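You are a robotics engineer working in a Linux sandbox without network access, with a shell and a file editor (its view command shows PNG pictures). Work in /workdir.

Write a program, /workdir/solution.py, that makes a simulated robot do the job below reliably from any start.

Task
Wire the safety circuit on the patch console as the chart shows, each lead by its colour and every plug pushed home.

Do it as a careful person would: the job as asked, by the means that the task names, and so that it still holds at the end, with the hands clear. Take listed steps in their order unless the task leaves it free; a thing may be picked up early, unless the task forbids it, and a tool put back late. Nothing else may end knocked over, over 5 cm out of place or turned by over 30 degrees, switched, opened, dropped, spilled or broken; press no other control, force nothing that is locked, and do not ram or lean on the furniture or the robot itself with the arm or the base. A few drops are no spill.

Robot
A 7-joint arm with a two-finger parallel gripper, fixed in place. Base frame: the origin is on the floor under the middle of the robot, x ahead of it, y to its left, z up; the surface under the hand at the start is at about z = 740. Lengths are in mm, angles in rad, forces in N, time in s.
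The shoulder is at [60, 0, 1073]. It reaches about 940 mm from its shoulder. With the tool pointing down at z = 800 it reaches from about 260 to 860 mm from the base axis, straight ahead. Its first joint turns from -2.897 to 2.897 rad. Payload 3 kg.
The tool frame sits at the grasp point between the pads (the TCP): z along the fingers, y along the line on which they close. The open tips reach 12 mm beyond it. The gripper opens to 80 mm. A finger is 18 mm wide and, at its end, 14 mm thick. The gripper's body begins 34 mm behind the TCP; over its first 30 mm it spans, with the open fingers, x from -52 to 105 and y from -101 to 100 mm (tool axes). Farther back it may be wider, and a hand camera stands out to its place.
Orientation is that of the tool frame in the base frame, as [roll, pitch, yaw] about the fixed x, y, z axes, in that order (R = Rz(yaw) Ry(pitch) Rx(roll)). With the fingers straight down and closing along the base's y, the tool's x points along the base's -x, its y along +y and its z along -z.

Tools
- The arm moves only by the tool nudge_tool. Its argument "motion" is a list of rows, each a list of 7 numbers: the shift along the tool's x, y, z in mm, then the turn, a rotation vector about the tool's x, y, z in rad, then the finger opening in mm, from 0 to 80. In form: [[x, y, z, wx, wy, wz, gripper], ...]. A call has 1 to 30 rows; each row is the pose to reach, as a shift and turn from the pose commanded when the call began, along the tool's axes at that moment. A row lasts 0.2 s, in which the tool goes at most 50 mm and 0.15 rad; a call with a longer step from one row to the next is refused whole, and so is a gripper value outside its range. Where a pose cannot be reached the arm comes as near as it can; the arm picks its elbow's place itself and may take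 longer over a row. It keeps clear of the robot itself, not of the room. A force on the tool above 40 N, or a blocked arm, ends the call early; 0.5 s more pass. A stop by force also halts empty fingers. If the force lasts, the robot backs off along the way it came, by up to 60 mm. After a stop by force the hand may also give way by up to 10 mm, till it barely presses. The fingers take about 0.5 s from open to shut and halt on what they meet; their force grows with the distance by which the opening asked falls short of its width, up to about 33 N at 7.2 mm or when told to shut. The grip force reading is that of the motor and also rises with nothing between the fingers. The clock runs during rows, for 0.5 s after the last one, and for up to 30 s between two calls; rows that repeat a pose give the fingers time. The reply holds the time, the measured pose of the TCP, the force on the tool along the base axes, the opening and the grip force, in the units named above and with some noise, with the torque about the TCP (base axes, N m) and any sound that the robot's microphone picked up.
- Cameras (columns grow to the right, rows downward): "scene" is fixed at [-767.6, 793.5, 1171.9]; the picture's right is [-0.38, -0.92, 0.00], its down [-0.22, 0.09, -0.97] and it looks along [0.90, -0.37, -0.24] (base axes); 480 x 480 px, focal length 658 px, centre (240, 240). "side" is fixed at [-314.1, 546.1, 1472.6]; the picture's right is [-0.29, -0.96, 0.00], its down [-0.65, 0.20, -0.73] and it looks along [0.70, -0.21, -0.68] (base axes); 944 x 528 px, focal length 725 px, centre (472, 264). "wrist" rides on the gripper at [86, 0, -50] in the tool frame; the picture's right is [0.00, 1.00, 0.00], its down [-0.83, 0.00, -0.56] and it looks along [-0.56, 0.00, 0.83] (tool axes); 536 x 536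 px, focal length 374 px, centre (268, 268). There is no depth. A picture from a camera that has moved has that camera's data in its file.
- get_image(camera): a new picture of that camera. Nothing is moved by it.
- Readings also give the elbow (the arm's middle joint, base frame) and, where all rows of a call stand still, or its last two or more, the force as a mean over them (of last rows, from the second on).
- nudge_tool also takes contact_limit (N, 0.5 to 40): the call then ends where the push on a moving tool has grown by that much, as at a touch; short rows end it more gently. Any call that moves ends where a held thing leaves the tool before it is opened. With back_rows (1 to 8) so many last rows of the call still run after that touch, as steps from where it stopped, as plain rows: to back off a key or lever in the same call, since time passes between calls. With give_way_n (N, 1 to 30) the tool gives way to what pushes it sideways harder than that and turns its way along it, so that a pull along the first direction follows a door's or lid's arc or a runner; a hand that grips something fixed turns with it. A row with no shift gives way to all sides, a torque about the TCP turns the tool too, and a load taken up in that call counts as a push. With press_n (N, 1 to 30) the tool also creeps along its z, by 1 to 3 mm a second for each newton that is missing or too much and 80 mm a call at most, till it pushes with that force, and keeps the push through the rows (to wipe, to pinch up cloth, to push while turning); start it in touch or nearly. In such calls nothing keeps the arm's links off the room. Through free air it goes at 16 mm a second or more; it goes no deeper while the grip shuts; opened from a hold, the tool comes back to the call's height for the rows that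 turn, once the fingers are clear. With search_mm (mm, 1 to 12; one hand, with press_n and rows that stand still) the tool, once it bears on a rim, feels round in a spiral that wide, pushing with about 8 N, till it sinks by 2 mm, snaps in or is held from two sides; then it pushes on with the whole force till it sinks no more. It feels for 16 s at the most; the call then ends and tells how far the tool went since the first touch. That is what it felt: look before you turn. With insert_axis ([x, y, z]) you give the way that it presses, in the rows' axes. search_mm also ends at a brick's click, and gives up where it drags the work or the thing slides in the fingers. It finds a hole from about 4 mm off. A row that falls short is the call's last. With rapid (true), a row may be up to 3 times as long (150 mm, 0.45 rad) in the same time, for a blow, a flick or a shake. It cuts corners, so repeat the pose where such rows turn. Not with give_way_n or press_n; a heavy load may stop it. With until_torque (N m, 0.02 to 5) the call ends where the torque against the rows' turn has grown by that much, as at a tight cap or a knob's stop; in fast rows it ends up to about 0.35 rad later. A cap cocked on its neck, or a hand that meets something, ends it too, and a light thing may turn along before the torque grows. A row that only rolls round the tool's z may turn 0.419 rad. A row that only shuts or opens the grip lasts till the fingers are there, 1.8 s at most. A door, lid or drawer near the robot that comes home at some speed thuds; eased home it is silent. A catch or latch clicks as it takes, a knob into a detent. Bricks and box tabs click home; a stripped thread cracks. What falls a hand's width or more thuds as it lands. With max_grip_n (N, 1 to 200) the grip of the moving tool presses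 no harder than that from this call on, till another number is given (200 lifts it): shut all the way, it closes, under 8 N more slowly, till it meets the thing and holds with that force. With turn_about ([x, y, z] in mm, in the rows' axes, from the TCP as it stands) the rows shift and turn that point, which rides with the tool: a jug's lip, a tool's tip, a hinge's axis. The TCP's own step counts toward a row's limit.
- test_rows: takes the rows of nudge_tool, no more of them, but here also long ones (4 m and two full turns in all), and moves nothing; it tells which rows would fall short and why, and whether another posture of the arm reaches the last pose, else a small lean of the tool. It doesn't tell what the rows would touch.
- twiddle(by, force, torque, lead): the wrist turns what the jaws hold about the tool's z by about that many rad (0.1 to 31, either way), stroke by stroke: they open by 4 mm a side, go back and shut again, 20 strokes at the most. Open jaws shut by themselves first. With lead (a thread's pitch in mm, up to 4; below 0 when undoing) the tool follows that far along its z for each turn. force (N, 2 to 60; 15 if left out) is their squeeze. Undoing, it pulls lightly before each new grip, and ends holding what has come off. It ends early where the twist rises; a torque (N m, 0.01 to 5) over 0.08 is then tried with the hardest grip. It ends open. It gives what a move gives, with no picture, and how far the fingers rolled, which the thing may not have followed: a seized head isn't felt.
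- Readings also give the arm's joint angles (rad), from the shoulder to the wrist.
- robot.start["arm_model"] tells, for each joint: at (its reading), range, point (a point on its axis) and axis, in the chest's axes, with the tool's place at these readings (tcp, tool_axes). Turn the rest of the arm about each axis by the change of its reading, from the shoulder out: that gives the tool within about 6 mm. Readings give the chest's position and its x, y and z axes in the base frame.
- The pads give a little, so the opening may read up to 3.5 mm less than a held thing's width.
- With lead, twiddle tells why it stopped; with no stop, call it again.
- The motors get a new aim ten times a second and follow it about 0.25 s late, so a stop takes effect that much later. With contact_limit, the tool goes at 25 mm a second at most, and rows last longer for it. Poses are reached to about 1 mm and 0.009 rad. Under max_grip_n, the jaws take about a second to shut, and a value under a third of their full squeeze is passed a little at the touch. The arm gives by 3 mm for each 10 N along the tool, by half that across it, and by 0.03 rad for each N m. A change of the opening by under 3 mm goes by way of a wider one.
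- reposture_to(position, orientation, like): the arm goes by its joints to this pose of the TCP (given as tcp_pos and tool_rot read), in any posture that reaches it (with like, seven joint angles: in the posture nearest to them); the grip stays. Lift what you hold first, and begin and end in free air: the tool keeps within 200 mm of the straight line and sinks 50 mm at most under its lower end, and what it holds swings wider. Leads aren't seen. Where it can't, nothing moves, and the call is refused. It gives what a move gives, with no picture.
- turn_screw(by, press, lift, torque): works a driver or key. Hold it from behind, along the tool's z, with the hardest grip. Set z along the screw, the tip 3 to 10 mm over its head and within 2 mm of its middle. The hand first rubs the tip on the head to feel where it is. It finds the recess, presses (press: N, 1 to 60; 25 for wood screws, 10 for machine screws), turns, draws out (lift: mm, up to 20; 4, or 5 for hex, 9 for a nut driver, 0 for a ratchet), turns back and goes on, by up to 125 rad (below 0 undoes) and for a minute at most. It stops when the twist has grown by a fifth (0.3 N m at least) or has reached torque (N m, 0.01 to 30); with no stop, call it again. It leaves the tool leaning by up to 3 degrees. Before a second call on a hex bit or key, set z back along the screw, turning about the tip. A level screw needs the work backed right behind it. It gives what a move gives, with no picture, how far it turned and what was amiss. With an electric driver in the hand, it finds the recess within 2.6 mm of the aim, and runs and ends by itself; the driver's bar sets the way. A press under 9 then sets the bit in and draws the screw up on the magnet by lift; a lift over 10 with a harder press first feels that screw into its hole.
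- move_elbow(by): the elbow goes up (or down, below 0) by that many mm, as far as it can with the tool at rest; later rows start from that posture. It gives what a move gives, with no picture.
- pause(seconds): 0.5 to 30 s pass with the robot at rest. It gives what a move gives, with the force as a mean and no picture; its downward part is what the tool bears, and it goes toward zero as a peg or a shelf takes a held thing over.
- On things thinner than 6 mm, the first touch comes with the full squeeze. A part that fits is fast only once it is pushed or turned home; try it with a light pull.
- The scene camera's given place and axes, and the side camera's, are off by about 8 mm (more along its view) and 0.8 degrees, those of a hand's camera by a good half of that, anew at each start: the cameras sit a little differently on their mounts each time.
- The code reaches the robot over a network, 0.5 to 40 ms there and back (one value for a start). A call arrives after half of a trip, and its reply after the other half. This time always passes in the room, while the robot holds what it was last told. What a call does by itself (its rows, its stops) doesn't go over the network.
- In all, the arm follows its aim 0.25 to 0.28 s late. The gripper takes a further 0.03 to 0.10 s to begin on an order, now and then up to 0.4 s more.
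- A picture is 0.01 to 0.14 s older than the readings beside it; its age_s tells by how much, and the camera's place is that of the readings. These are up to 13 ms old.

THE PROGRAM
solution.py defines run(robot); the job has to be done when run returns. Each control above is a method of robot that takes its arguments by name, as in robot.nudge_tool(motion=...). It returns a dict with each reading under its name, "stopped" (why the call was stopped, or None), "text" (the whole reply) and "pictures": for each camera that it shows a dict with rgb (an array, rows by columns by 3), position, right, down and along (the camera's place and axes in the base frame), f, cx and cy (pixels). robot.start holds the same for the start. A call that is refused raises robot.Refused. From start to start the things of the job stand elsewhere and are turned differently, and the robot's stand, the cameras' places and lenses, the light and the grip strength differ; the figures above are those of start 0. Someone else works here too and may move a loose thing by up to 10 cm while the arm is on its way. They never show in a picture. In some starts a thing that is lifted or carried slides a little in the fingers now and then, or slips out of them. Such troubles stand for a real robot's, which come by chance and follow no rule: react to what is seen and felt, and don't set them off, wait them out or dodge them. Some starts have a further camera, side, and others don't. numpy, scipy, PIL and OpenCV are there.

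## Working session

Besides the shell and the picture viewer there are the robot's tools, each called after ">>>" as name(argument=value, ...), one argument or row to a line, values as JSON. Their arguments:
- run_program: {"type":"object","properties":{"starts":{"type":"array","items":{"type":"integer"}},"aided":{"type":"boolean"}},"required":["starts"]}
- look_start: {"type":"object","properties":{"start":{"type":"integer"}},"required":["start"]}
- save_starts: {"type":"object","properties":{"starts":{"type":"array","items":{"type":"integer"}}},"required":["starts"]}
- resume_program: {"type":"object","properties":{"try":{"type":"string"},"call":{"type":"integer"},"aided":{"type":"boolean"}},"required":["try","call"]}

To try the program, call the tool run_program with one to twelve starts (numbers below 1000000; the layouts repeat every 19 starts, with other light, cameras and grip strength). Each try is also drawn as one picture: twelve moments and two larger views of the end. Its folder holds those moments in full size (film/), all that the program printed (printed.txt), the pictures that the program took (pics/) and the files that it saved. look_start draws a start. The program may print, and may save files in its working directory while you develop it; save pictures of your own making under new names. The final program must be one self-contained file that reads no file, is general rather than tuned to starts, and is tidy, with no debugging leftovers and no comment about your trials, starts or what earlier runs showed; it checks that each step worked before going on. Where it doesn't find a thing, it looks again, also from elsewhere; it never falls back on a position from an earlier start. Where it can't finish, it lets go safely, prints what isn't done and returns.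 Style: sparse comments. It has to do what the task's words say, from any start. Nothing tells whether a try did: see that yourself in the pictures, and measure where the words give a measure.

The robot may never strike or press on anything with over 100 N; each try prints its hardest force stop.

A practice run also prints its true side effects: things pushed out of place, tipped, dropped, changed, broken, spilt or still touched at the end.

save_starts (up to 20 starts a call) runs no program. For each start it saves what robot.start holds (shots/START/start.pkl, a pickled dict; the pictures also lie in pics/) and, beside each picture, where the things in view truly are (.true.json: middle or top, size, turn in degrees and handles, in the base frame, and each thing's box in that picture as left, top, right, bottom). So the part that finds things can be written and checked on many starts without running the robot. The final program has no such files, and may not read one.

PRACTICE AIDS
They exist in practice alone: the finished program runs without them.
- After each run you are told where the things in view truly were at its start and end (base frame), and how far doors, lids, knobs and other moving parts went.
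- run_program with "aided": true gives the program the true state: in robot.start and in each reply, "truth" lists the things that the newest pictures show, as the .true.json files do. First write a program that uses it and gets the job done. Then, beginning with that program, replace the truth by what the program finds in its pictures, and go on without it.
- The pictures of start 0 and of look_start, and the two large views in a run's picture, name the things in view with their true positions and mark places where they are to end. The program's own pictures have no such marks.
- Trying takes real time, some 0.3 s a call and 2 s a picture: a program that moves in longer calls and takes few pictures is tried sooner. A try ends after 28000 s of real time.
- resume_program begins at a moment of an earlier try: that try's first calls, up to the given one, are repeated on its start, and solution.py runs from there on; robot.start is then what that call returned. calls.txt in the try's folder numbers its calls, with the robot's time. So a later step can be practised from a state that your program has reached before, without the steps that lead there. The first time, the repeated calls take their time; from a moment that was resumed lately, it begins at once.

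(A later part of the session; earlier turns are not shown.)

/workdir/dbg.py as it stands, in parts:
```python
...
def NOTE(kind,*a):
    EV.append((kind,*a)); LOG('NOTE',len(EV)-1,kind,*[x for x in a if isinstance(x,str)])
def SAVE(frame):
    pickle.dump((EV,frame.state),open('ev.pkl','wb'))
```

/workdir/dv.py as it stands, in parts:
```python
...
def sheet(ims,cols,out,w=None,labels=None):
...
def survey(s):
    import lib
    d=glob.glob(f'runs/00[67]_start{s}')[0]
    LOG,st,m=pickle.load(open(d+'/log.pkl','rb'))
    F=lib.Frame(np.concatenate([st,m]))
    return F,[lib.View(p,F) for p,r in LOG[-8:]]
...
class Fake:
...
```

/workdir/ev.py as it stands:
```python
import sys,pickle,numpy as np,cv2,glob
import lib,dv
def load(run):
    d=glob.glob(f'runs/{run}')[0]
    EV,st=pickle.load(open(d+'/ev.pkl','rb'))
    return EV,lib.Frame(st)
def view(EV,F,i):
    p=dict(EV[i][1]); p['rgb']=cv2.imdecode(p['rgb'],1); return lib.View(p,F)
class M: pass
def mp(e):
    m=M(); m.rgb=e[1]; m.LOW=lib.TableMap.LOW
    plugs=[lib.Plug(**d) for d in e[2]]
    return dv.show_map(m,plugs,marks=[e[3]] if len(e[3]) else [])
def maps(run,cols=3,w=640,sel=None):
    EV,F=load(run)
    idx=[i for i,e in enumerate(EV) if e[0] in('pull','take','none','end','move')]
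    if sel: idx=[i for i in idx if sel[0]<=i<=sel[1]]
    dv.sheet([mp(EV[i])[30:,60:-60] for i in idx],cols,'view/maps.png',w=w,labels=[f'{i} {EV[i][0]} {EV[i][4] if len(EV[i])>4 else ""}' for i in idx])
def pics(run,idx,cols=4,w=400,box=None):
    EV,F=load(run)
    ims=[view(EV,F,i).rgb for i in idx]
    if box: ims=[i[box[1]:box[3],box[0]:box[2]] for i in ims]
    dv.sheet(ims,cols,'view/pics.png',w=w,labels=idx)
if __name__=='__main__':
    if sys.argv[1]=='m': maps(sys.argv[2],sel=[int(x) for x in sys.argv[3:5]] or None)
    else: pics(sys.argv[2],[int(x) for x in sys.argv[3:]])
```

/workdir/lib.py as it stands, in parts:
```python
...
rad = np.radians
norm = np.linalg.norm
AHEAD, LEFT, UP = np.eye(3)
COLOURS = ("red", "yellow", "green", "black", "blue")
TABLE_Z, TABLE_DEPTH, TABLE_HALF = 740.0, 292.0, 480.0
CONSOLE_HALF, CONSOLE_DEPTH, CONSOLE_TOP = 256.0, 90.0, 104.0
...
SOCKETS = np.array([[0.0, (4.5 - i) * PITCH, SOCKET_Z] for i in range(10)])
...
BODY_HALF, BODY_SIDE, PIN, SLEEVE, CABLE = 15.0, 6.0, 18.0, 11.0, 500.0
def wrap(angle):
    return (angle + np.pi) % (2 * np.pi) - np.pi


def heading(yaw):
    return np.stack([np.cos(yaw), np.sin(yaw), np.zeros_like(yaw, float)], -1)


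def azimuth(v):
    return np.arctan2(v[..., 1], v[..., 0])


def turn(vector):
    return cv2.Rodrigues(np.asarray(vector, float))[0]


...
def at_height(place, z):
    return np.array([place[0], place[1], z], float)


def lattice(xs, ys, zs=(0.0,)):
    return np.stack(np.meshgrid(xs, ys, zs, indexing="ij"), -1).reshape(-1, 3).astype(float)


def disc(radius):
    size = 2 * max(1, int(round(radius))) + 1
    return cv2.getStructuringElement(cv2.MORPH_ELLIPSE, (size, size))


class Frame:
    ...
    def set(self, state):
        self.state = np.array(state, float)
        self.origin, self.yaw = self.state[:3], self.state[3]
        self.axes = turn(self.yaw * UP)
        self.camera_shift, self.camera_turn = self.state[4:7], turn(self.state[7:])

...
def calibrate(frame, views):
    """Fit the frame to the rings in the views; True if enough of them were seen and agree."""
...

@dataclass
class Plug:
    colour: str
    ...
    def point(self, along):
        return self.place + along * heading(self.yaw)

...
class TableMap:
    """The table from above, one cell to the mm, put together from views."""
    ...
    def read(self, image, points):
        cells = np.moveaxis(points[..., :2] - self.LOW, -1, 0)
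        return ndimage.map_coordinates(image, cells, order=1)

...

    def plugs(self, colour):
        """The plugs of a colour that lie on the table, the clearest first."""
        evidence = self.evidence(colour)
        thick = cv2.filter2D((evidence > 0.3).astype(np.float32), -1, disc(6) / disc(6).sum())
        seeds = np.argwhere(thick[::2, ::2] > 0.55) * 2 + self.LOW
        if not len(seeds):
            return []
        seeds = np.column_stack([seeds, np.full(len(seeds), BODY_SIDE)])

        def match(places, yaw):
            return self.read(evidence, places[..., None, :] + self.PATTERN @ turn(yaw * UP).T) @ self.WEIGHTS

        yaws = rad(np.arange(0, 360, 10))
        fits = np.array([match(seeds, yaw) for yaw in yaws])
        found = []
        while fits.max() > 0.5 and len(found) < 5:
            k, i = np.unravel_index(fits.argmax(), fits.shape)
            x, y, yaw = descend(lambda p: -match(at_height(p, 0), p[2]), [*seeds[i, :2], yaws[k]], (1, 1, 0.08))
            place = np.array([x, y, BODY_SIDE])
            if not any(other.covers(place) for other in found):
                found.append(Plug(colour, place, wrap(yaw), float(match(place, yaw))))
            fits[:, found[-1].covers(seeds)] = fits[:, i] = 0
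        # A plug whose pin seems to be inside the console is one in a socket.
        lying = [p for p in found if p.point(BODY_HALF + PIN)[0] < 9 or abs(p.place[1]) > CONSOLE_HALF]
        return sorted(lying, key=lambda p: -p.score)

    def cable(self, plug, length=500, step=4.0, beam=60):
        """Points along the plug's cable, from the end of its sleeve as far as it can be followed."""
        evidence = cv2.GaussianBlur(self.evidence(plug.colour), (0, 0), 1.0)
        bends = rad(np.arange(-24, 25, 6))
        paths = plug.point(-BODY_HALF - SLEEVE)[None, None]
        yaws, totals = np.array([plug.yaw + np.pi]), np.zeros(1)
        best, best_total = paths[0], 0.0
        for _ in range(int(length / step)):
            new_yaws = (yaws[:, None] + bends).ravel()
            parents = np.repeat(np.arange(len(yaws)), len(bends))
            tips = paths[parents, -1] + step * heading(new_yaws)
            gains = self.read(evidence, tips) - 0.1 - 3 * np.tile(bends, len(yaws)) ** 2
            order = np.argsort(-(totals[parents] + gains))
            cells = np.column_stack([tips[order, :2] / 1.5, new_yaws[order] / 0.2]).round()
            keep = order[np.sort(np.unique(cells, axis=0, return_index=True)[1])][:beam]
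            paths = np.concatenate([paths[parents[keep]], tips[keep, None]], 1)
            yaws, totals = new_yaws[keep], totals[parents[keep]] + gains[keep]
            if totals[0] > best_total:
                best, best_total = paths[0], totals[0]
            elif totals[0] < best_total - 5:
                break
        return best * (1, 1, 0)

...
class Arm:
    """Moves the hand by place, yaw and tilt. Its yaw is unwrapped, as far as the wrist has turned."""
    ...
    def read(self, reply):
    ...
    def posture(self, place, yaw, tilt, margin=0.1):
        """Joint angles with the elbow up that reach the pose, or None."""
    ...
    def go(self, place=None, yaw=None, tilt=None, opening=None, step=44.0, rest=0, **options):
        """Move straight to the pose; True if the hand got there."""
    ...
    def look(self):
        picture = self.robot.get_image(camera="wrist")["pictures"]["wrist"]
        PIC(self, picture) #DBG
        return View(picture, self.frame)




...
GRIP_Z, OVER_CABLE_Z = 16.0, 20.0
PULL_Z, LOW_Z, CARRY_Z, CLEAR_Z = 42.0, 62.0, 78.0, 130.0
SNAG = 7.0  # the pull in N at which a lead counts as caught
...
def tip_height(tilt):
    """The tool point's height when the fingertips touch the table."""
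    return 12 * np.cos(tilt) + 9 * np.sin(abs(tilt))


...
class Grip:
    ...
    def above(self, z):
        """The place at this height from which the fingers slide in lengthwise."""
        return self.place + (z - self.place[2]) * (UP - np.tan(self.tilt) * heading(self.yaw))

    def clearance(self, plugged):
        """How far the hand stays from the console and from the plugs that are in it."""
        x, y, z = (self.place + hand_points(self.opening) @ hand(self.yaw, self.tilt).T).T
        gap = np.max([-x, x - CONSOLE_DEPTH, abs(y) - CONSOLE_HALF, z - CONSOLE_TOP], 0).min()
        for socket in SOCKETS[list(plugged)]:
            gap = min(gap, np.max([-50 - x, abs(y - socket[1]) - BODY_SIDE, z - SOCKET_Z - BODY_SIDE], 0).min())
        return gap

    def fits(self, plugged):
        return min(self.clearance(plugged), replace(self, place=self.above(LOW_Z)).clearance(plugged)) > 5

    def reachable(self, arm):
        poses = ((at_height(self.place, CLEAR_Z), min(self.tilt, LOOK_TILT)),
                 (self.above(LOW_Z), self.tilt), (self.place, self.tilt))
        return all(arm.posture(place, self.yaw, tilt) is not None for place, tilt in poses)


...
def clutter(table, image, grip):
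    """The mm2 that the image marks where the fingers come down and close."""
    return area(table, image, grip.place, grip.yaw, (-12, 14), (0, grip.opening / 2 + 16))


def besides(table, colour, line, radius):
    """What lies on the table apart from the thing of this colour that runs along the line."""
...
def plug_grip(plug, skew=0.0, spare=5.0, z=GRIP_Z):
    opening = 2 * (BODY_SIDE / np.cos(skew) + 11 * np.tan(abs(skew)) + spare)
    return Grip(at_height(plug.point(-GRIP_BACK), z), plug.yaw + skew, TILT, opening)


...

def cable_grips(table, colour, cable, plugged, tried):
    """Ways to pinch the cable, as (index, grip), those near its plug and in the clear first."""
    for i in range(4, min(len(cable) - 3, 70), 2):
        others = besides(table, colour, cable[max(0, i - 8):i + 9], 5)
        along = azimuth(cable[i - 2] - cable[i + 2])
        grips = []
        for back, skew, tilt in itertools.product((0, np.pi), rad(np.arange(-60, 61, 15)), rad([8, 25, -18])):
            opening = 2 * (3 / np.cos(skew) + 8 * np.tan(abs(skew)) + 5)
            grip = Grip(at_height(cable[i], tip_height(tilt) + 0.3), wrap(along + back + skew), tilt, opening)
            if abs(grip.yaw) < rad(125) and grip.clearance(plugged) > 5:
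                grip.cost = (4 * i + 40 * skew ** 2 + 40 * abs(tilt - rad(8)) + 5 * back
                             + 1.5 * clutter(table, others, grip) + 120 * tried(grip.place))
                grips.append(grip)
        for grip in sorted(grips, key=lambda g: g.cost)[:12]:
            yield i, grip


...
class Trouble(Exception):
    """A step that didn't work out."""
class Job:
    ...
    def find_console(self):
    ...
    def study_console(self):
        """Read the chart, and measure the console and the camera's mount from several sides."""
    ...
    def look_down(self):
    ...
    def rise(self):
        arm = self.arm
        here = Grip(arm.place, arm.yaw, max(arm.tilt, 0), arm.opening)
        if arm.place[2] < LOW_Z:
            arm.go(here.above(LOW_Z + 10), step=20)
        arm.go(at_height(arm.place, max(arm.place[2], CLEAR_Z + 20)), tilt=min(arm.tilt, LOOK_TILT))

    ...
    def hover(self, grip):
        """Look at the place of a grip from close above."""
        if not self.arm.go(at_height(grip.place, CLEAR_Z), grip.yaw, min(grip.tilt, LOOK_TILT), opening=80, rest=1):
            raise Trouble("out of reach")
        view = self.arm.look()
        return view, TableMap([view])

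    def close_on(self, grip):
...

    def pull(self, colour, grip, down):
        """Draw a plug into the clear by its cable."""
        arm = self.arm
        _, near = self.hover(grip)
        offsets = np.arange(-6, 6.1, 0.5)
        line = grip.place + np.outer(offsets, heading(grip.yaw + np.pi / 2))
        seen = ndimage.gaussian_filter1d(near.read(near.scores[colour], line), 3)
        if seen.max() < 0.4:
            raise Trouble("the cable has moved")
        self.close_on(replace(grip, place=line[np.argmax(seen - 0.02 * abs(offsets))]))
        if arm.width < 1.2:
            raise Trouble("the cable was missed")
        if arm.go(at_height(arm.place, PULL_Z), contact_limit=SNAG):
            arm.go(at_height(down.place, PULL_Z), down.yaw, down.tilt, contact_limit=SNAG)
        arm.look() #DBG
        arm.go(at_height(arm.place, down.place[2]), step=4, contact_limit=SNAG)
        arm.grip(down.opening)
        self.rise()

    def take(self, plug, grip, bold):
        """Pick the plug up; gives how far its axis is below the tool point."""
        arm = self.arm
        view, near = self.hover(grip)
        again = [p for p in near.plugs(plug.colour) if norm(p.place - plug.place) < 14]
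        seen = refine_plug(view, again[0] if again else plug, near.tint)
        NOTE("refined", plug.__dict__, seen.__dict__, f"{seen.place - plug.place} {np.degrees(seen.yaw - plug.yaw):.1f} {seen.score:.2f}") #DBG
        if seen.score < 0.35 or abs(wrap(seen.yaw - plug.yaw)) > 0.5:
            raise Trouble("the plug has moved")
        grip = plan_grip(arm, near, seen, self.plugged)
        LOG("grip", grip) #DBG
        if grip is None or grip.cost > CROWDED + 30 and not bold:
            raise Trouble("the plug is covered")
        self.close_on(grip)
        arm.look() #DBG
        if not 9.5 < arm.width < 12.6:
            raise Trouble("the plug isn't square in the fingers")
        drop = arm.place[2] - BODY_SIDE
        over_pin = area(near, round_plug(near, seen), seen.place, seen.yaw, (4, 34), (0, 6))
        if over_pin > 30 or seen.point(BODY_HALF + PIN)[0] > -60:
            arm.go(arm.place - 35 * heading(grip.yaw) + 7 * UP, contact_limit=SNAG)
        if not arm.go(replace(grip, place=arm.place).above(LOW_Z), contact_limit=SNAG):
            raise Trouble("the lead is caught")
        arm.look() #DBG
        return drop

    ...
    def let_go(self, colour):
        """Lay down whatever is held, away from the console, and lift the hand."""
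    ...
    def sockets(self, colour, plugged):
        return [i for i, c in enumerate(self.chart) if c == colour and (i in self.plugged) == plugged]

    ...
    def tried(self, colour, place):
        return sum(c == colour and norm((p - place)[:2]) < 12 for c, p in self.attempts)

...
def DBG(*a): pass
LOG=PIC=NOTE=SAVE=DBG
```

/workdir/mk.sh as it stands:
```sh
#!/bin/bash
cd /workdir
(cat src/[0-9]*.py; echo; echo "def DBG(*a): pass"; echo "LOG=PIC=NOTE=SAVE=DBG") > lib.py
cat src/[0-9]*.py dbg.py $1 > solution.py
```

View /workdir/view/a.png

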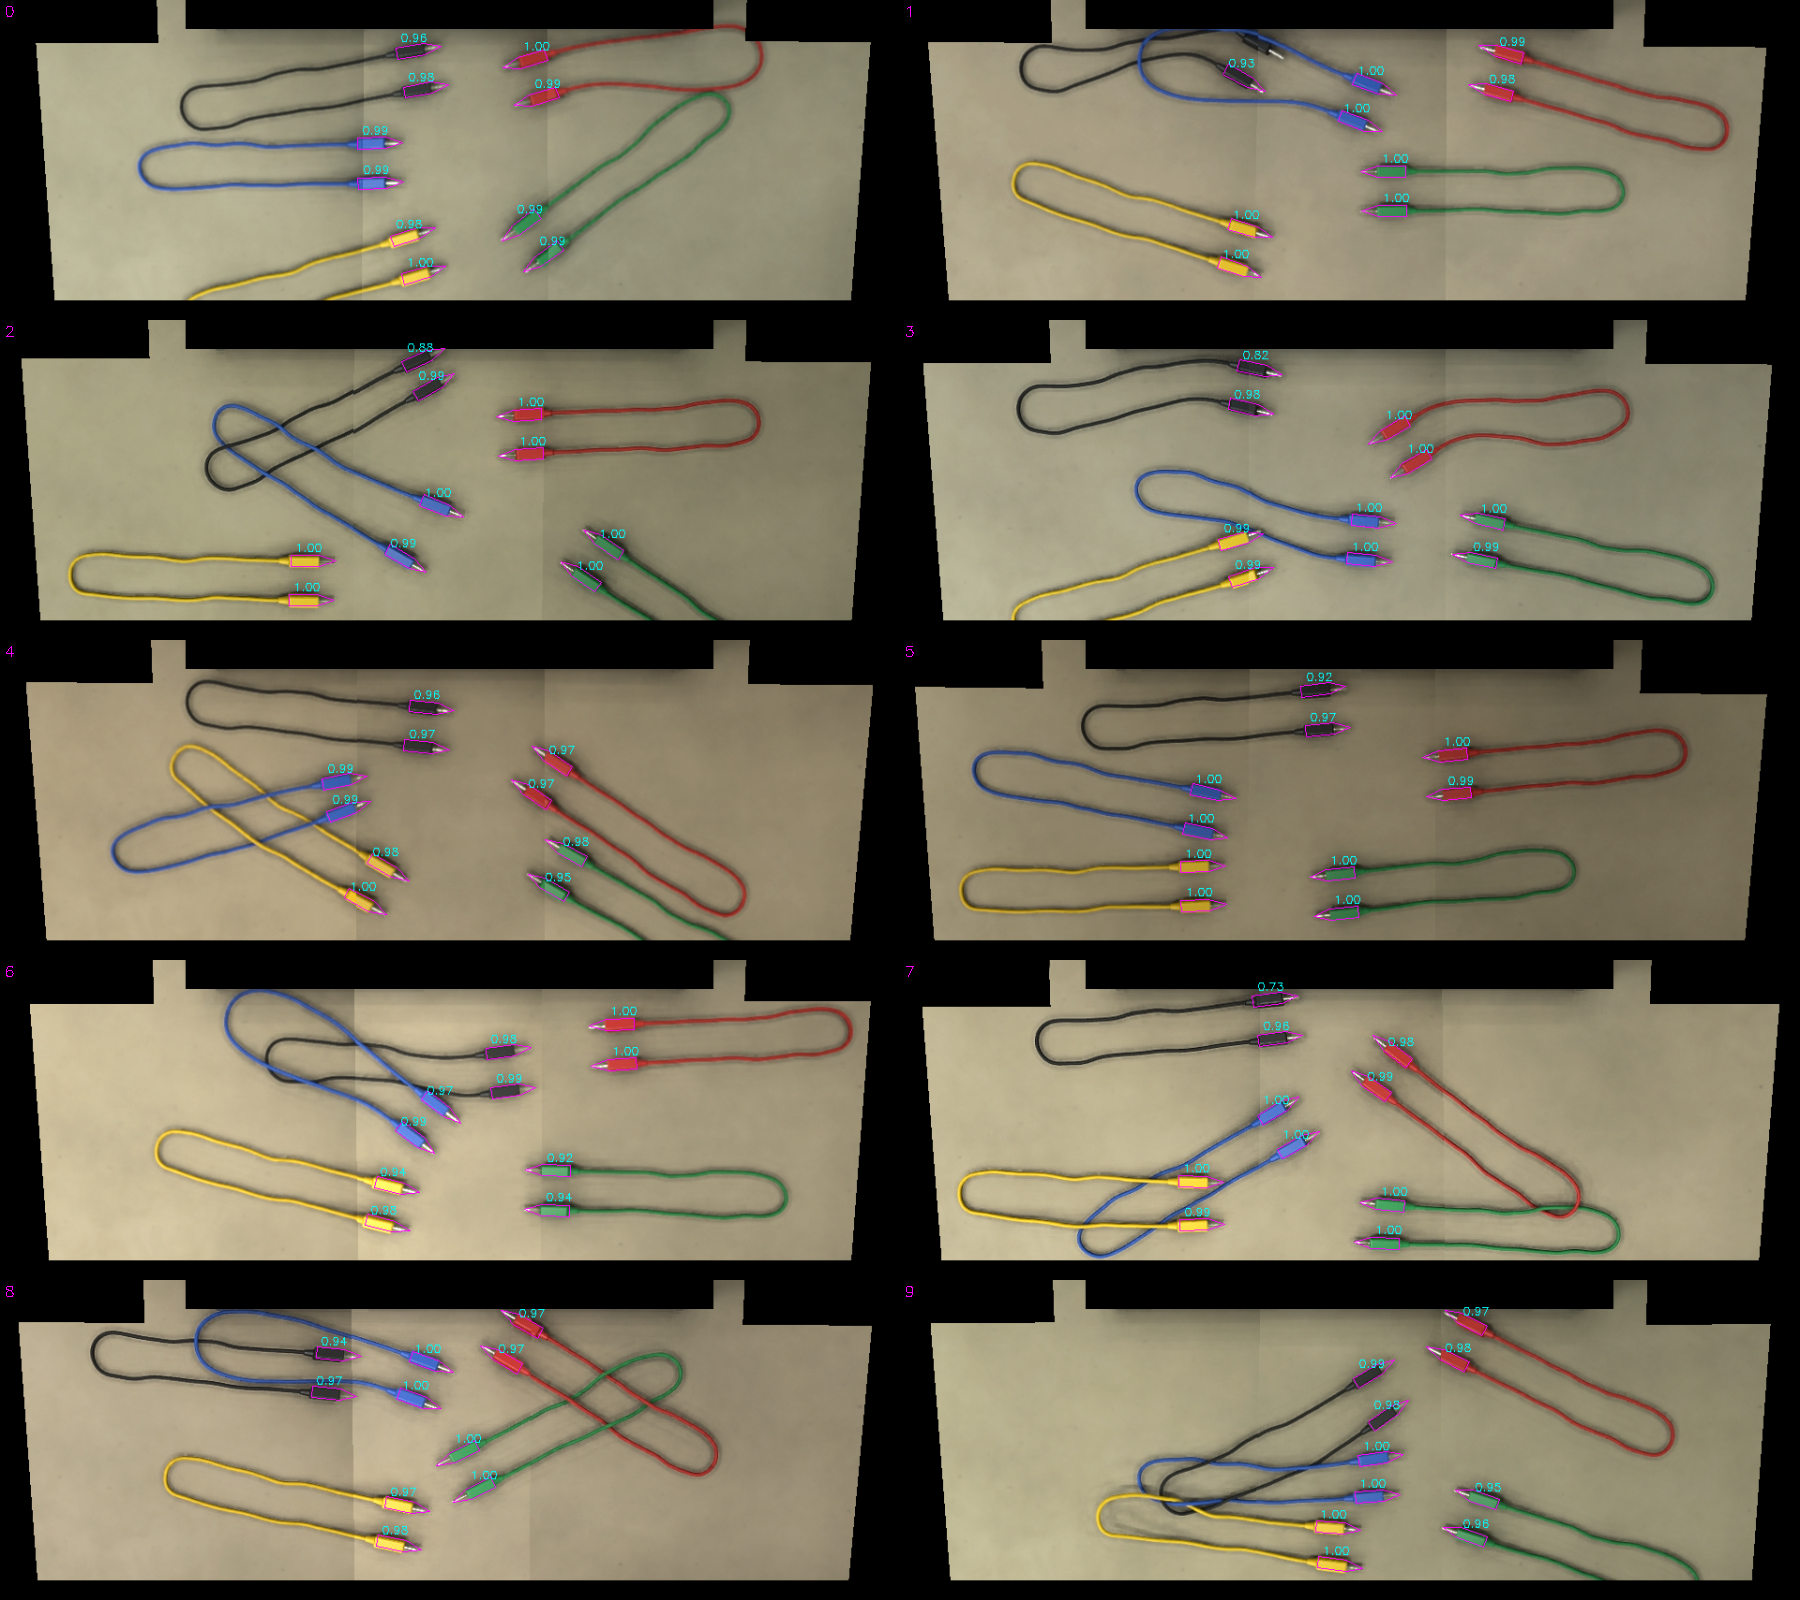

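View /workdir/view/b.png

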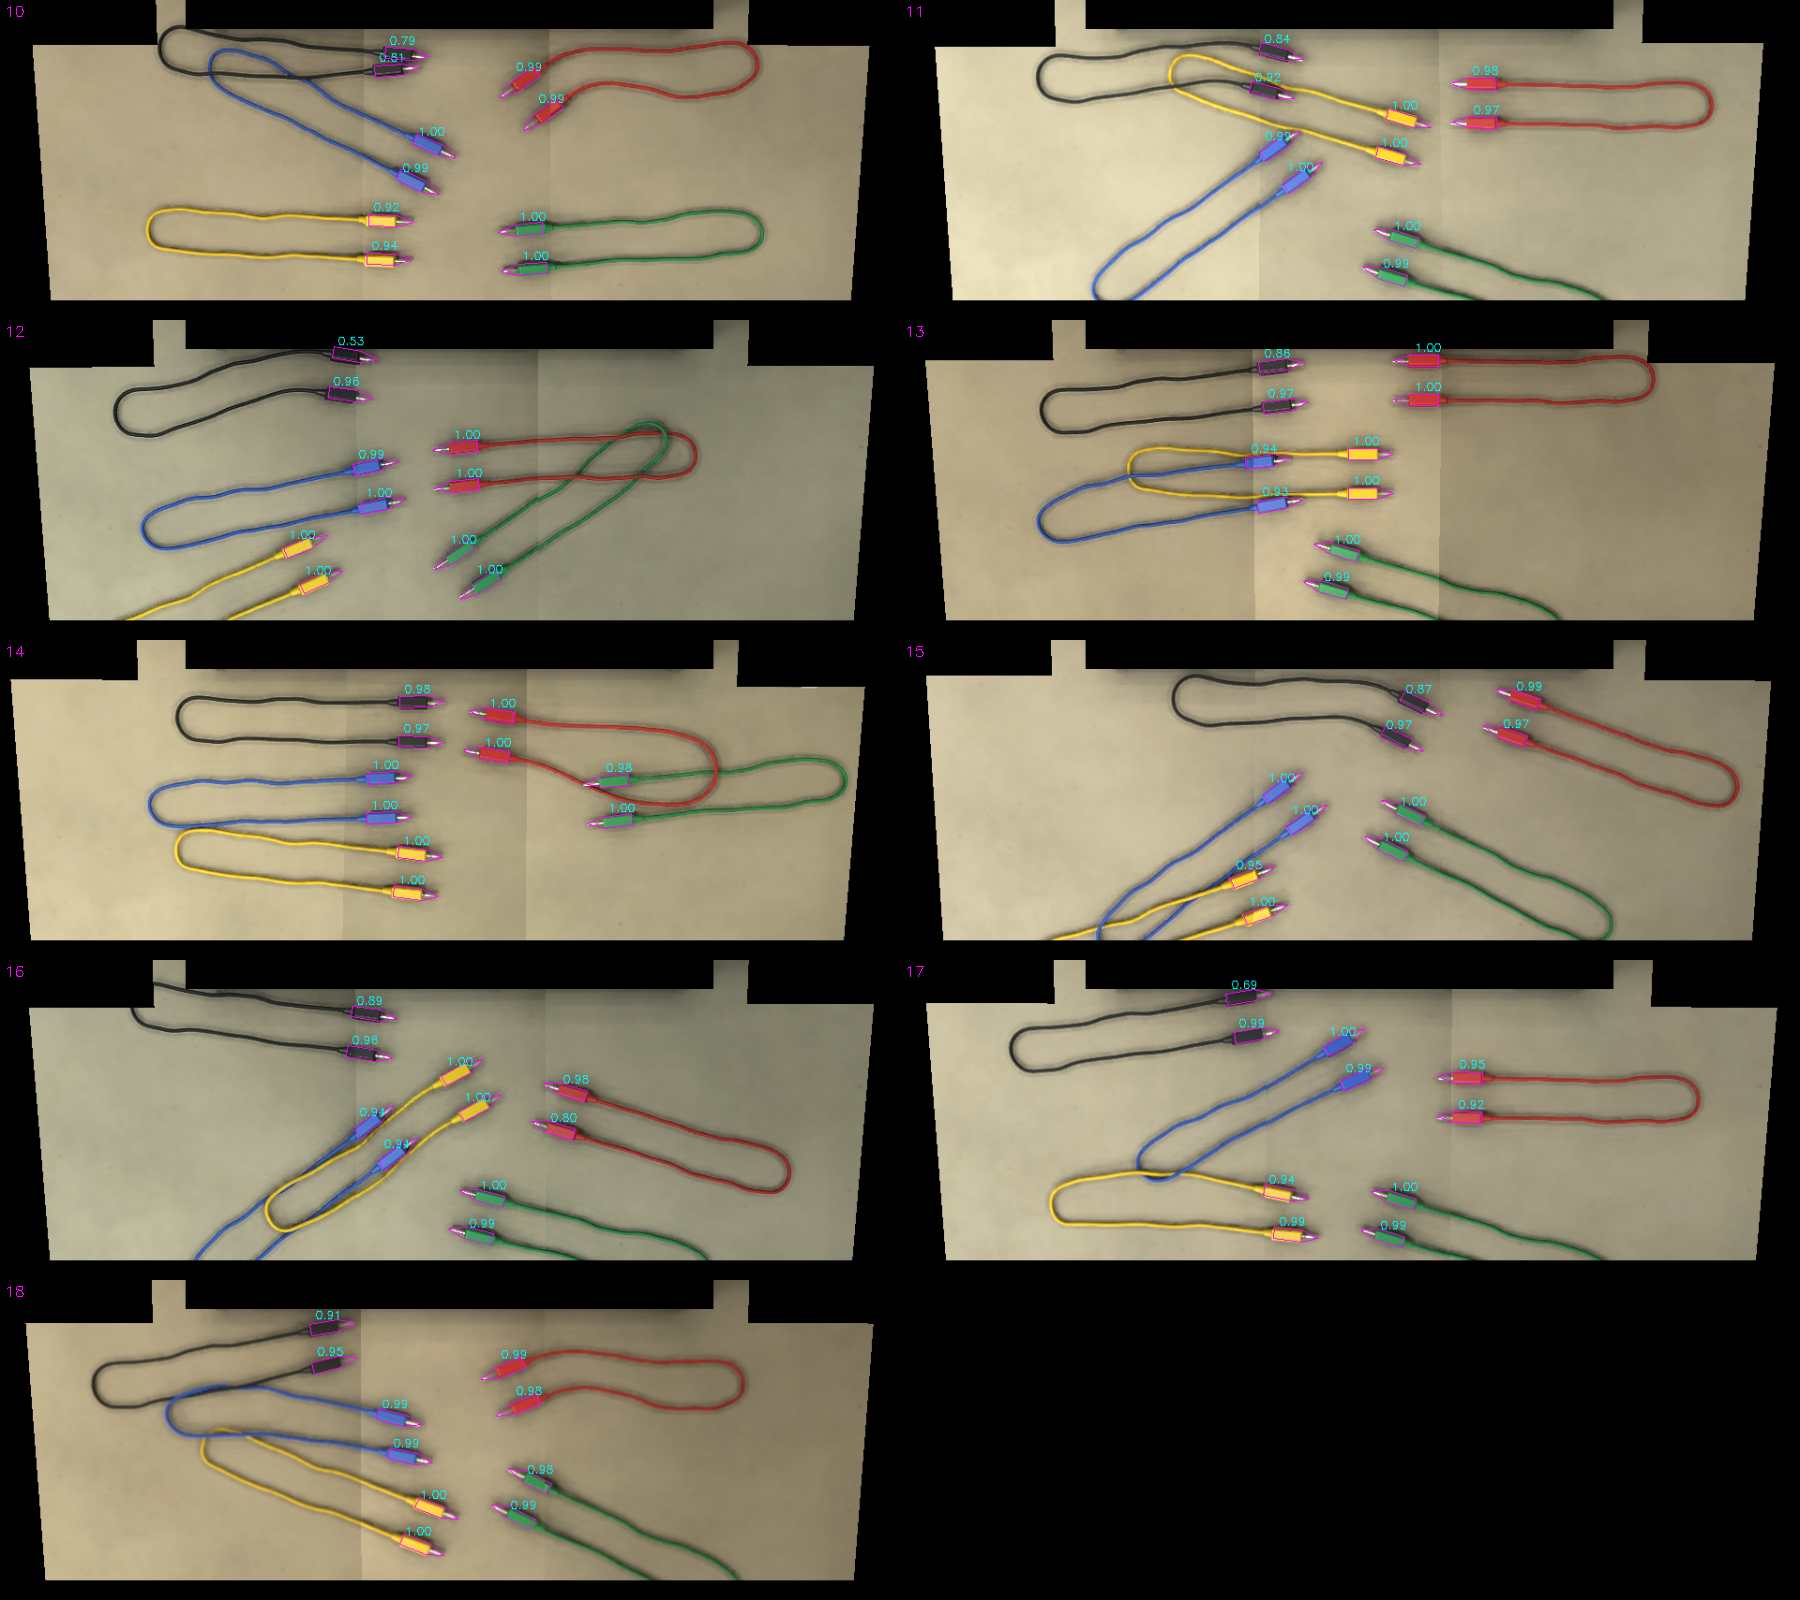

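```bash
cd /workdir; cp -r src old/src_009; python - <<'E'
import re
s=open('src/50_plan.py').read()
i=s.index('def cable_grips'); 
head=s[:i]
head=head.replace('''        gap = np.max([-x, x - CONSOLE_DEPTH, abs(y) - CONSOLE_HALF, z - CONSOLE_TOP], 0).min()
''','''        gap = np.max([-x, x - CONSOLE_DEPTH, abs(y) - CONSOLE_HALF, z - CONSOLE_TOP], 0).min()
        gap = min(gap, TABLE_HALF + 15 - abs(y).max())
''').replace('"""How far the hand stays from the console and from the plugs that are in it."""','"""How far the hand stays from the console, the plugs in it and the table\'s ends."""')
head=head.replace("PULL_Z, LOW_Z, CARRY_Z, CLEAR_Z = 42.0, 62.0, 78.0, 130.0","RELEASE_Z, LOW_Z, CARRY_Z, CLEAR_Z, SURVEY_Z = 40.0, 62.0, 78.0, 130.0, 290.0")
new='''def pinches(table, colour, cable, plugged, best):
    """Ways to pinch the cable about the best distance from its plug, as (grip, that distance)."""
    room = table.room(colour)
    for i in range(5, min(len(cable) - 3, int((best + 140) / LINK)), 2):
        others = besides(table, colour, cable[max(0, i - 8):i + 9], 5)
        along = azimuth(cable[i - 2] - cable[i + 2])
        cost = (0.6 * abs(LINK * i - best) + 2 * max(0, 35 - table.read(room, cable[i:i + 1])[0])
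                + 2 * draped(cable[i], plugged) + 3 * max(0, 15 - TABLE_DEPTH - cable[i, 0]))
        grips = []
        for back, skew, tilt in itertools.product((0, np.pi), rad(np.arange(-60, 61, 15)), rad([8, 25, -18])):
            opening = 2 * (3 / np.cos(skew) + 8 * np.tan(abs(skew)) + 5)
            grip = Grip(at_height(cable[i], tip_height(tilt) + 1), wrap(along + back + skew), tilt, opening)
            if abs(grip.yaw) < rad(125) and grip.clearance(plugged) > 5:
                grip.cost = (cost + 40 * skew ** 2 + 40 * abs(tilt - rad(8)) + 5 * back
                             + 1.5 * clutter(table, others, grip))
                grips.append(grip)
        for grip in sorted(grips, key=lambda g: g.cost)[:8]:
            yield grip, LINK * i, heading(grip.yaw) @ heading(along) > 0


def draped(places, plugged):
    """How far the places are inside the strip over which the cables come down from their sockets."""
    if not plugged:
        return np.zeros(np.shape(places)[:-1])
    gaps = abs(places[..., 1, None] - SOCKETS[list(plugged), 1]).min(-1)
    return np.clip(np.minimum(places[..., 0] + 140, 50 - gaps), 0, None)


def resting_places(table, colour, plugged, legs):
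    """Places to lay plugs down, as (cost, plugs), the best first. legs holds each plug's offset from the first."""
    room = table.room(colour)
    places = lattice(np.arange(-250, -40, 15), np.arange(-400, 401, 20))
    options = []
    for yaw in rad(np.arange(-105, 106, 15)):
        spots = places[:, None] + legs @ turn(yaw * UP).T
        clear = np.min([table.read(room, spots + along * heading(yaw)) for along in (-25, 0, 25)], 0)
        costs = (np.maximum(0, 45 - clear) ** 2 / 20 + 2 * draped(spots, plugged)
                 + 2 * np.maximum(0, 60 - TABLE_DEPTH - spots[..., 0]) + np.maximum(0, abs(spots[..., 1]) - 340))
        options += [(cost + 8 * abs(yaw), spot, yaw) for cost, spot in zip(costs.sum(1), spots)]
    for cost, spots, yaw in sorted(options, key=lambda option: option[0]):
        yield cost, [Plug(colour, at_height(spot, BODY_SIDE), yaw) for spot in spots]


def takeable(arm, plug, plugged):
    grip = plug_grip(plug, spare=8)
    return grip.clearance(plugged) > 22 and grip.reachable(arm)


def plan_laying(arm, table, colour, plugged, pinch, anchor):
    """The hand's way, as (place, yaw) pairs, that lifts a pinched lead clear and lays its plugs in the open."""
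    grip, length, ahead = pinch
    if anchor is None:
        length, short = max(length, CABLE - length), min(length, CABLE - length)
    legs = np.array([[0, 0, 0]] if anchor is not None or length > 350 else [[0, 0, 0], [short - length, 0, 0]])
    hang = length + SLEEVE + 2 * BODY_HALF + PIN
    for cost, plugs in itertools.islice(resting_places(table, colour, plugged, legs), 4000):
        way = -heading(plugs[0].yaw)
        landing = plugs[0].point(BODY_HALF + PIN + 10)
        release = at_height(landing + (hang - 10) * way, RELEASE_Z)
        if len(legs) == 2:
            yaw = wrap(2 * plugs[0].yaw + np.pi) / 2
        else:
            yaw = plugs[0].yaw + np.pi * (ahead == (anchor is None and length > pinch[1]))
        path = [at_height(landing, max(CLEAR_Z, hang + 45)), at_height(landing, hang - 5), release]
        if (release[0] > 45 - TABLE_DEPTH and Grip(release, yaw, 0, 24).clearance(plugged) > 10
                and Grip(path[1], yaw, 0, 5).clearance(plugged) > 10
                and (anchor is None or norm(np.array(path) - anchor + 40 * AHEAD, axis=1).max() < CABLE - length - 50)
                and all(takeable(arm, plug, plugged) for plug in plugs)
                and all(arm.posture(place, yaw, 0) is not None for place in path)):
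            LOG("laying", cost, plugs, path, yaw) #DBG
            return path, yaw
    return None


def plan_shift(arm, table, colour, cables, plugged, anchor, tried):
    """Where to pinch a lead and how to lay it down again, so that its plugs can be taken."""
    best = 0.44 * CABLE if anchor is None else 60
    options = [pinch for cable in cables for pinch in pinches(table, colour, cable, plugged, best)]
    options.sort(key=lambda pinch: pinch[0].cost + 120 * tried(pinch[0].place))
    options = (pinch for pinch in options[:300] if pinch[0].fits(plugged) and pinch[0].reachable(arm))
    for pinch in itertools.islice(options, 6):
        laying = plan_laying(arm, table, colour, plugged, pinch, anchor)
        if laying:
            LOG("pinch", pinch) #DBG
            return pinch[0], *laying
    return None


def plan_rest(arm, table, colour, plugged, anchor):
    """A clear place near the hand to lay down the plug that it holds."""
    options = [(cost + 0.12 * norm(plug.place - arm.place), plug)
               for cost, (plug,) in resting_places(table, colour, plugged, np.zeros((1, 3)))
               if abs(plug.yaw) < 0.1 and (anchor is None or norm(plug.place - anchor) < CABLE - 90)]
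    options.sort(key=lambda option: option[0])
    return next((plug_grip(plug) for _, plug in options[:80] if takeable(arm, plug, plugged)), None)
'''
open('src/50_plan.py','w').write(head+new)

s=open('src/30_table.py').read()
s=s.replace("def cable(self, plug, length=500, step=4.0, beam=60):","def cable(self, plug, beam=60):").replace("int(length / step)","int(CABLE / LINK)").replace("+ step * heading(new_yaws)","+ LINK * heading(new_yaws)")
s=s.replace('''    def plugs(self, colour):''','''    def room(self, colour):
        """The distance of each cell from the leads of the other colours."""
        others = np.max([score for c, score in self.scores.items() if c != colour], 0) > 0.5
        others = cv2.morphologyEx(others.astype(np.uint8), cv2.MORPH_OPEN, disc(1))
        return np.minimum(cv2.distanceTransform(1 - others, cv2.DIST_L2, 3), 200)

    def plugs(self, colour):''')
s=s.replace("@dataclass\nclass Plug:","LINK = 4.0  # the spacing of the points along a cable\n\n\n@dataclass\nclass Plug:")
open('src/30_table.py','w').write(s)

s=open('src/60_job.py').read()
a=s.index('    def pull(self'); b=s.index('    def take(self')
s=s[:a]+'''    def shift(self, colour, grip, path, yaw):
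        """Lift a lead by its cable and lay it down again along the path."""
        arm = self.arm
        _, near = self.hover(grip)
        offsets = np.arange(-6, 6.1, 0.5)
        line = grip.place + np.outer(offsets, heading(grip.yaw + np.pi / 2))
        seen = ndimage.gaussian_filter1d(near.read(near.scores[colour], line), 3)
        if seen.max() < 0.4:
            raise Trouble("the cable has moved")
        self.close_on(replace(grip, place=line[np.argmax(seen - 0.02 * abs(offsets))]))
        if arm.width < 1.2:
            raise Trouble("the cable was missed")
        top = at_height(grip.place, path[0][2])
        legs = [(grip.above(LOW_Z), grip.yaw, grip.tilt), (at_height(grip.place, CLEAR_Z), grip.yaw, min(grip.tilt, 0))]
        if arm.posture(top, grip.yaw, 0) is not None:
            legs.append((top, grip.yaw, 0))
        for leg in legs + [(place, yaw, 0) for place in path]:
            if not arm.go(*leg, contact_limit=SNAG) and arm.stopped:
                raise Trouble("the lead is caught")
            arm.look() #DBG
        arm.grip(24)
        self.rise()

'''+s[b:]
open('src/60_job.py','w').write(s)
E
cat > t4.py <<'E'

def run(robot):
    job = Job(robot)
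    try:
        job.find_console(); job.study_console()
        for colour in ("black","red","blue","green","yellow"):
            table=job.table
            plugs=table.plugs(colour)[:2]
            cables=[table.cable(p) for p in plugs]
            t=time.time()
            plan=plan_shift(job.arm,table,colour,cables,job.plugged,None,lambda p:0)
            LOG('plan time',time.time()-t)
            if not plan: print(colour,'no plan'); continue
            NOTE("move", table.rgb, [p.__dict__ for p in plugs], [plan[1][0], plan[1][-1]], colour)
            try: job.shift(colour,*plan)
            except Trouble as t:
                print(colour,t); job.let_go(colour)
            job.table=TableMap(job.look_down())
        NOTE("end", job.table.rgb, [], [])
    finally:
        SAVE(job.frame)
E
./mk.sh t4.py
cat > v14.py <<'E'
from dv import *
from lib import *
import time
np.set_printoptions(precision=0,suppress=True,linewidth=200)
for s in (0,1,4,9,13,16):
    F,V=survey(s); calibrate(F,V[:7]); arm=Arm(Fake(s),F)
    M=TableMap(V[4:7])
    for c in COLOURS:
        t=time.time(); P=M.plugs(c)[:2]
        r=plan_shift(arm,M,c,[M.cable(p) for p in P],set(),None,lambda p:0)
        print(s,c,r and (r[0].place,round(np.degrees(r[0].yaw)),round(r[0].cost),r[1][0],r[1][-1],round(np.degrees(r[2]))),f'{time.time()-t:.1f}s')
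E
python v14.py
```

```text
0 red (array([ -12., -327.,   14.]), 36, 0, array([-119., -122.,  384.]), array([-204.,  196.,   40.]), 15) 0.9s
0 yellow (array([-278.,  245.,   14.]), -62, 30, array([-220.,  203.,  424.]), array([-220., -166.,   40.]), 0) 0.6s
0 green (array([-111., -285.,   14.]), 115, 17, array([-149., -362.,  408.]), array([-240.,  -21.,   40.]), 15) 1.1s
0 black (array([-71., 281.,  14.]), -39, 0, array([-134., -102.,  384.]), array([-219.,  216.,   40.]), 15) 1.0s
0 blue (array([-137.,  326.,   14.]), -43, 0, array([-149.,  242.,  384.]), array([-234.,  -76.,   40.]), -15) 1.1s
1 red (array([-123., -398.,   14.]), -42, 14, array([-94., 257., 360.]), array([-246.,   -7.,   40.]), -30) 1.1s
1 yellow (array([-147.,  348.,   14.]), -62, 0, array([-149.,   18.,  384.]), array([-234.,  336.,   40.]), 15) 1.2s
1 green (array([-163., -287.,   14.]), 37, 0, array([-149., -282.,  384.]), array([-234.,   36.,   40.]), 15) 1.2s
1 black (array([-60., 343.,  14.]), -119, 8, array([-134.,  162.,  392.]), array([-221., -164.,   40.]), -15) 0.5s
1 blue (array([-61., 212.,  14.]), 21, 59, array([-134.,  202.,  408.]), array([-225., -139.,   40.]), -15) 0.9s
4 red (array([-241., -315.,   14.]), 4, 0, array([-149., -362.,  384.]), array([-234.,  -44.,   40.]), 15) 1.3s
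4 yellow (array([-88., 287.,  14.]), -54, 5, array([-164.,  -62.,  376.]), array([-247.,  249.,   40.]), 15) 1.2s
4 green (array([-275., -180.,   14.]), 61, 101, array([-104., -362.,  552.]), array([-233.,  119.,   40.]), 105) 0.5s
4 black (array([-45., 279.,  16.]), 19, 32, array([-104., -362.,  376.]), array([-187.,  -51.,   40.]), 15) 0.5s
4 blue (array([-185.,  355.,   14.]), -37, 0, array([-149.,   62.,  384.]), array([-234., -256.,   40.]), -15) 1.3s
9 red (array([-155., -333.,   14.]), 117, 0, array([-149., -362.,  384.]), array([-234.,  -44.,   40.]), 15) 1.1s
9 yellow (array([-208.,  261.,   14.]), -52, 0, array([-130.,  363.,  384.]), array([-130.,   34.,   40.]), 0) 1.3s
9 green (array([-277., -361.,   14.]), 51, 11, array([-220., -363.,  400.]), array([-220.,  -18.,   40.]), 0) 0.6s
9 black (array([-133.,   91.,   14.]), -66, 72, array([-119., -162.,  504.]), array([-235.,  272.,   40.]), 105) 1.2s
9 blue (array([-169.,  218.,   14.]), -52, 19, array([-134., -182.,  384.]), array([-219.,  136.,   40.]), 15) 1.3s
13 red (array([ -23., -321.,   14.]), 32, 0, array([-149., -362.,  384.]), array([-234.,  -44.,   40.]), 15) 1.0s
13 yellow (array([-109.,  215.,   14.]), -78, 30, array([-149., -362.,  400.]), array([-238.,  -28.,   40.]), 15) 1.3s
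13 green (array([-276., -199.,   14.]), 65, 19, array([-149., -362.,  416.]), array([-242.,  -13.,   40.]), 15) 0.6s
13 black (array([-53., 323.,  14.]), -43, 0, array([-149., -362.,  384.]), array([-234.,  -44.,   40.]), 15) 1.1s
13 blue (array([-178.,  330.,   14.]), -26, 0, array([-149., -362.,  384.]), array([-234.,  -44.,   40.]), 15) 1.2s
16 red (array([-190., -361.,   14.]), 22, 0, array([-149., -362.,  384.]), array([-234.,  -44.,   40.]), 15) 1.4s
16 yellow (array([-213.,  177.,   14.]), -54, 40, array([-134.,  362.,  408.]), array([-225.,   21.,   40.]), -15) 1.3s
16 green (array([-276., -250.,   14.]), 65, 19, array([-220., -183.,  416.]), array([-220.,  178.,   40.]), 0) 0.6s
16 black (array([-43., 313.,  14.]), -89, 17, array([-119.,  362.,  408.]), array([-210.,   21.,   40.]), -15) 0.7s
16 blue (array([-274.,  257.,   14.]), -43, 19, array([-119.,  362.,  416.]), array([-212.,   13.,   40.]), -15) 0.7s
```

>>> run_program(
  starts=[4,9],
)

```text
start 4: the program ran to its end; ended at 290 s after 129 calls; force stops 0; side effects: none; picture: runs/010_start4/film.png
truly, at the start (base frame, mm): red lead middle [425.0, 258.0, 743.0]; red plug middle [376.0, 395.0, 746.0], turned 104.0 degrees; red plug middle [417.0, 404.0, 746.0], turned 105.0 degrees; yellow lead middle [154.0, 591.0, 743.0]; yellow plug middle [166.0, 445.0, 746.0], turned -42.0 degrees; yellow plug middle [208.0, 455.0, 746.0], turned 134.0 degrees; green lead middle [375.0, 180.0, 741.0]; green plug middle [318.0, 314.0, 746.0], turned 14.0 degrees; green plug middle [359.0, 325.0, 746.0], turned 27.0 degrees; black lead middle [253.0, 644.0, 743.0]; black plug middle [326.0, 517.0, 746.0], turned 122.0 degrees; black plug middle [359.0, 543.0, 746.0], turned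 115.0 degrees; blue lead middle [103.0, 613.0, 744.0]; blue plug middle [219.0, 528.0, 746.0], turned 131.0 degrees; blue plug middle [238.0, 554.0, 746.0], turned -35.0 degrees; wiring chart middle [637.0, 671.0, 908.0], turned -45.0 degrees
truly, at the end (base frame, mm): red lead middle [368.0, 180.0, 742.0]; red plug middle [510.0, 205.0, 746.0], turned 99.0 degrees; red plug middle [475.0, 282.0, 746.0], turned 133.0 degrees; yellow lead middle [200.0, 542.0, 747.0]; yellow plug middle [98.0, 670.0, 746.0], turned 54.0 degrees; yellow plug middle [180.0, 674.0, 746.0], turned 105.0 degrees; green lead middle [329.0, 364.0, 767.0]; green plug middle [531.0, 244.0, 747.0], turned 62.0 degrees; green plug middle [306.0, 375.0, 746.0], turned 64.0 degrees; black lead middle [253.0, 644.0, 743.0]; black plug middle [326.0, 517.0, 746.0], turned 122.0 degrees; black plug middle [359.0, 543.0, 746.0], turned 115.0 degrees; blue lead middle [168.0, 573.0, 743.0]; blue plug middle [276.0, 469.0, 746.0], turned 157.0 degrees; blue plug middle [295.0, 510.0, 746.0], turned 69.0 degrees; wiring chart middle [637.0, 671.0, 908.0], turned -45.0 degrees
black no plan

start 9: the program ran to its end; ended at 380 s after 158 calls; force stops 0; side effects: none; picture: runs/010_start9/film.png
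truly, at the start (base frame, mm): red lead middle [619.0, 204.0, 743.0]; red plug middle [552.0, 334.0, 746.0], turned 111.0 degrees; red plug middle [591.0, 347.0, 746.0], turned 112.0 degrees; yellow lead middle [236.0, 397.0, 749.0]; yellow plug middle [309.0, 267.0, 746.0], turned -158.0 degrees; yellow plug middle [335.0, 297.0, 746.0], turned 8.0 degrees; green lead middle [515.0, 68.0, 743.0]; green plug middle [431.0, 188.0, 746.0], turned 96.0 degrees; green plug middle [469.0, 207.0, 746.0], turned 94.0 degrees; black lead middle [329.0, 404.0, 745.0]; black plug middle [457.0, 342.0, 746.0], turned -105.0 degrees; black plug middle [477.0, 384.0, 746.0], turned -166.0 degrees; blue lead middle [298.0, 402.0, 744.0]; blue plug middle [388.0, 291.0, 746.0], turned 56.0 degrees; blue plug middle [420.0, 316.0, 746.0], turned -36.0 degrees; wiring chart middle [734.0, 586.0, 908.0], turned -50.0 degrees
truly, at the end (base frame, mm): red lead middle [460.0, 195.0, 743.0]; red plug middle [594.0, 170.0, 746.0], turned -93.0 degrees; red plug middle [584.0, 102.0, 746.0], turned -53.0 degrees; yellow lead middle [200.0, 516.0, 747.0]; yellow plug middle [337.0, 468.0, 746.0], turned -46.0 degrees; yellow plug middle [309.0, 414.0, 746.0], turned 148.0 degrees; green lead middle [375.0, 380.0, 745.0]; green plug middle [486.0, 269.0, 746.0], turned 118.0 degrees; green plug middle [494.0, 320.0, 746.0], turned 117.0 degrees; black lead middle [294.0, 419.0, 745.0]; black plug middle [477.0, 319.0, 746.0], turned -156.0 degrees; black plug middle [197.0, 444.0, 748.0], turned -65.0 degrees; blue lead middle [410.0, 244.0, 744.0]; blue plug middle [635.0, 143.0, 746.0], turned 72.0 degrees; blue plug middle [215.0, 335.0, 748.0], turned 124.0 degrees; wiring chart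 middle [734.0, 586.0, 908.0], turned -50.0 degrees
```

```bash
cd /workdir; python - <<'E'
import ev,dv
ims=[];lab=[]
for run in ('010_start4','010_start9'):
    EV,F=ev.load(run)
    for i,e in enumerate(EV):
        if e[0] in('move','end'): ims.append(ev.mp(e)[30:]); lab.append(f'{run[9:]}:{i} {e[4] if len(e)>4 else ""}')
dv.sheet(ims,2,'view/maps.png',w=900,labels=lab)
E
grep -n "NOTE\|pic\|pinch" runs/010_start4/log.txt | cut -c1-150 | sed -n 8,26p; grep -o "F=\[[^]]*\]" runs/010_start*/log.txt | awk -F'[][]' '{split($2,a," "); m=sqrt(a[1]^2+a[2]^2+a[3]^2); if(m>1.5) print $0}' | head -20
```

```text
16:  pic 7
19:pinch (Grip(place=array([-241.71, -315.1 ,   14.14]), yaw=np.float64(0.05692082014403255), tilt=np.float64(0.13962634015954636), opening=np.float64
21:NOTE 8 move red
23:  pic 9
30:  pic 10
32:  pic 11
34:  pic 12
36:  pic 13
38:  pic 14
40:  pic 15
45:  pic 16
47:  pic 17
49:  pic 18
51:pinch (Grip(place=array([-186.89,  356.72,   14.14]), yaw=np.float64(-0.5995114274146598), tilt=np.float64(0.13962634015954636), opening=np.float64
53:NOTE 19 move blue
55:  pic 20
62:  pic 21
64:  pic 22
66:  pic 23
runs/010_start4/log.txt:F=[-1.1  0.6  2.8]
runs/010_start4/log.txt:F=[-1.5 -0.2  0.2]
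runs/010_start9/log.txt:F=[-0.8 -1.5 -0.3]
runs/010_start9/log.txt:F=[-0.1  0.1  1.5]
runs/010_start9/log.txt:F=[-2.4 -0.4  3. ]
```

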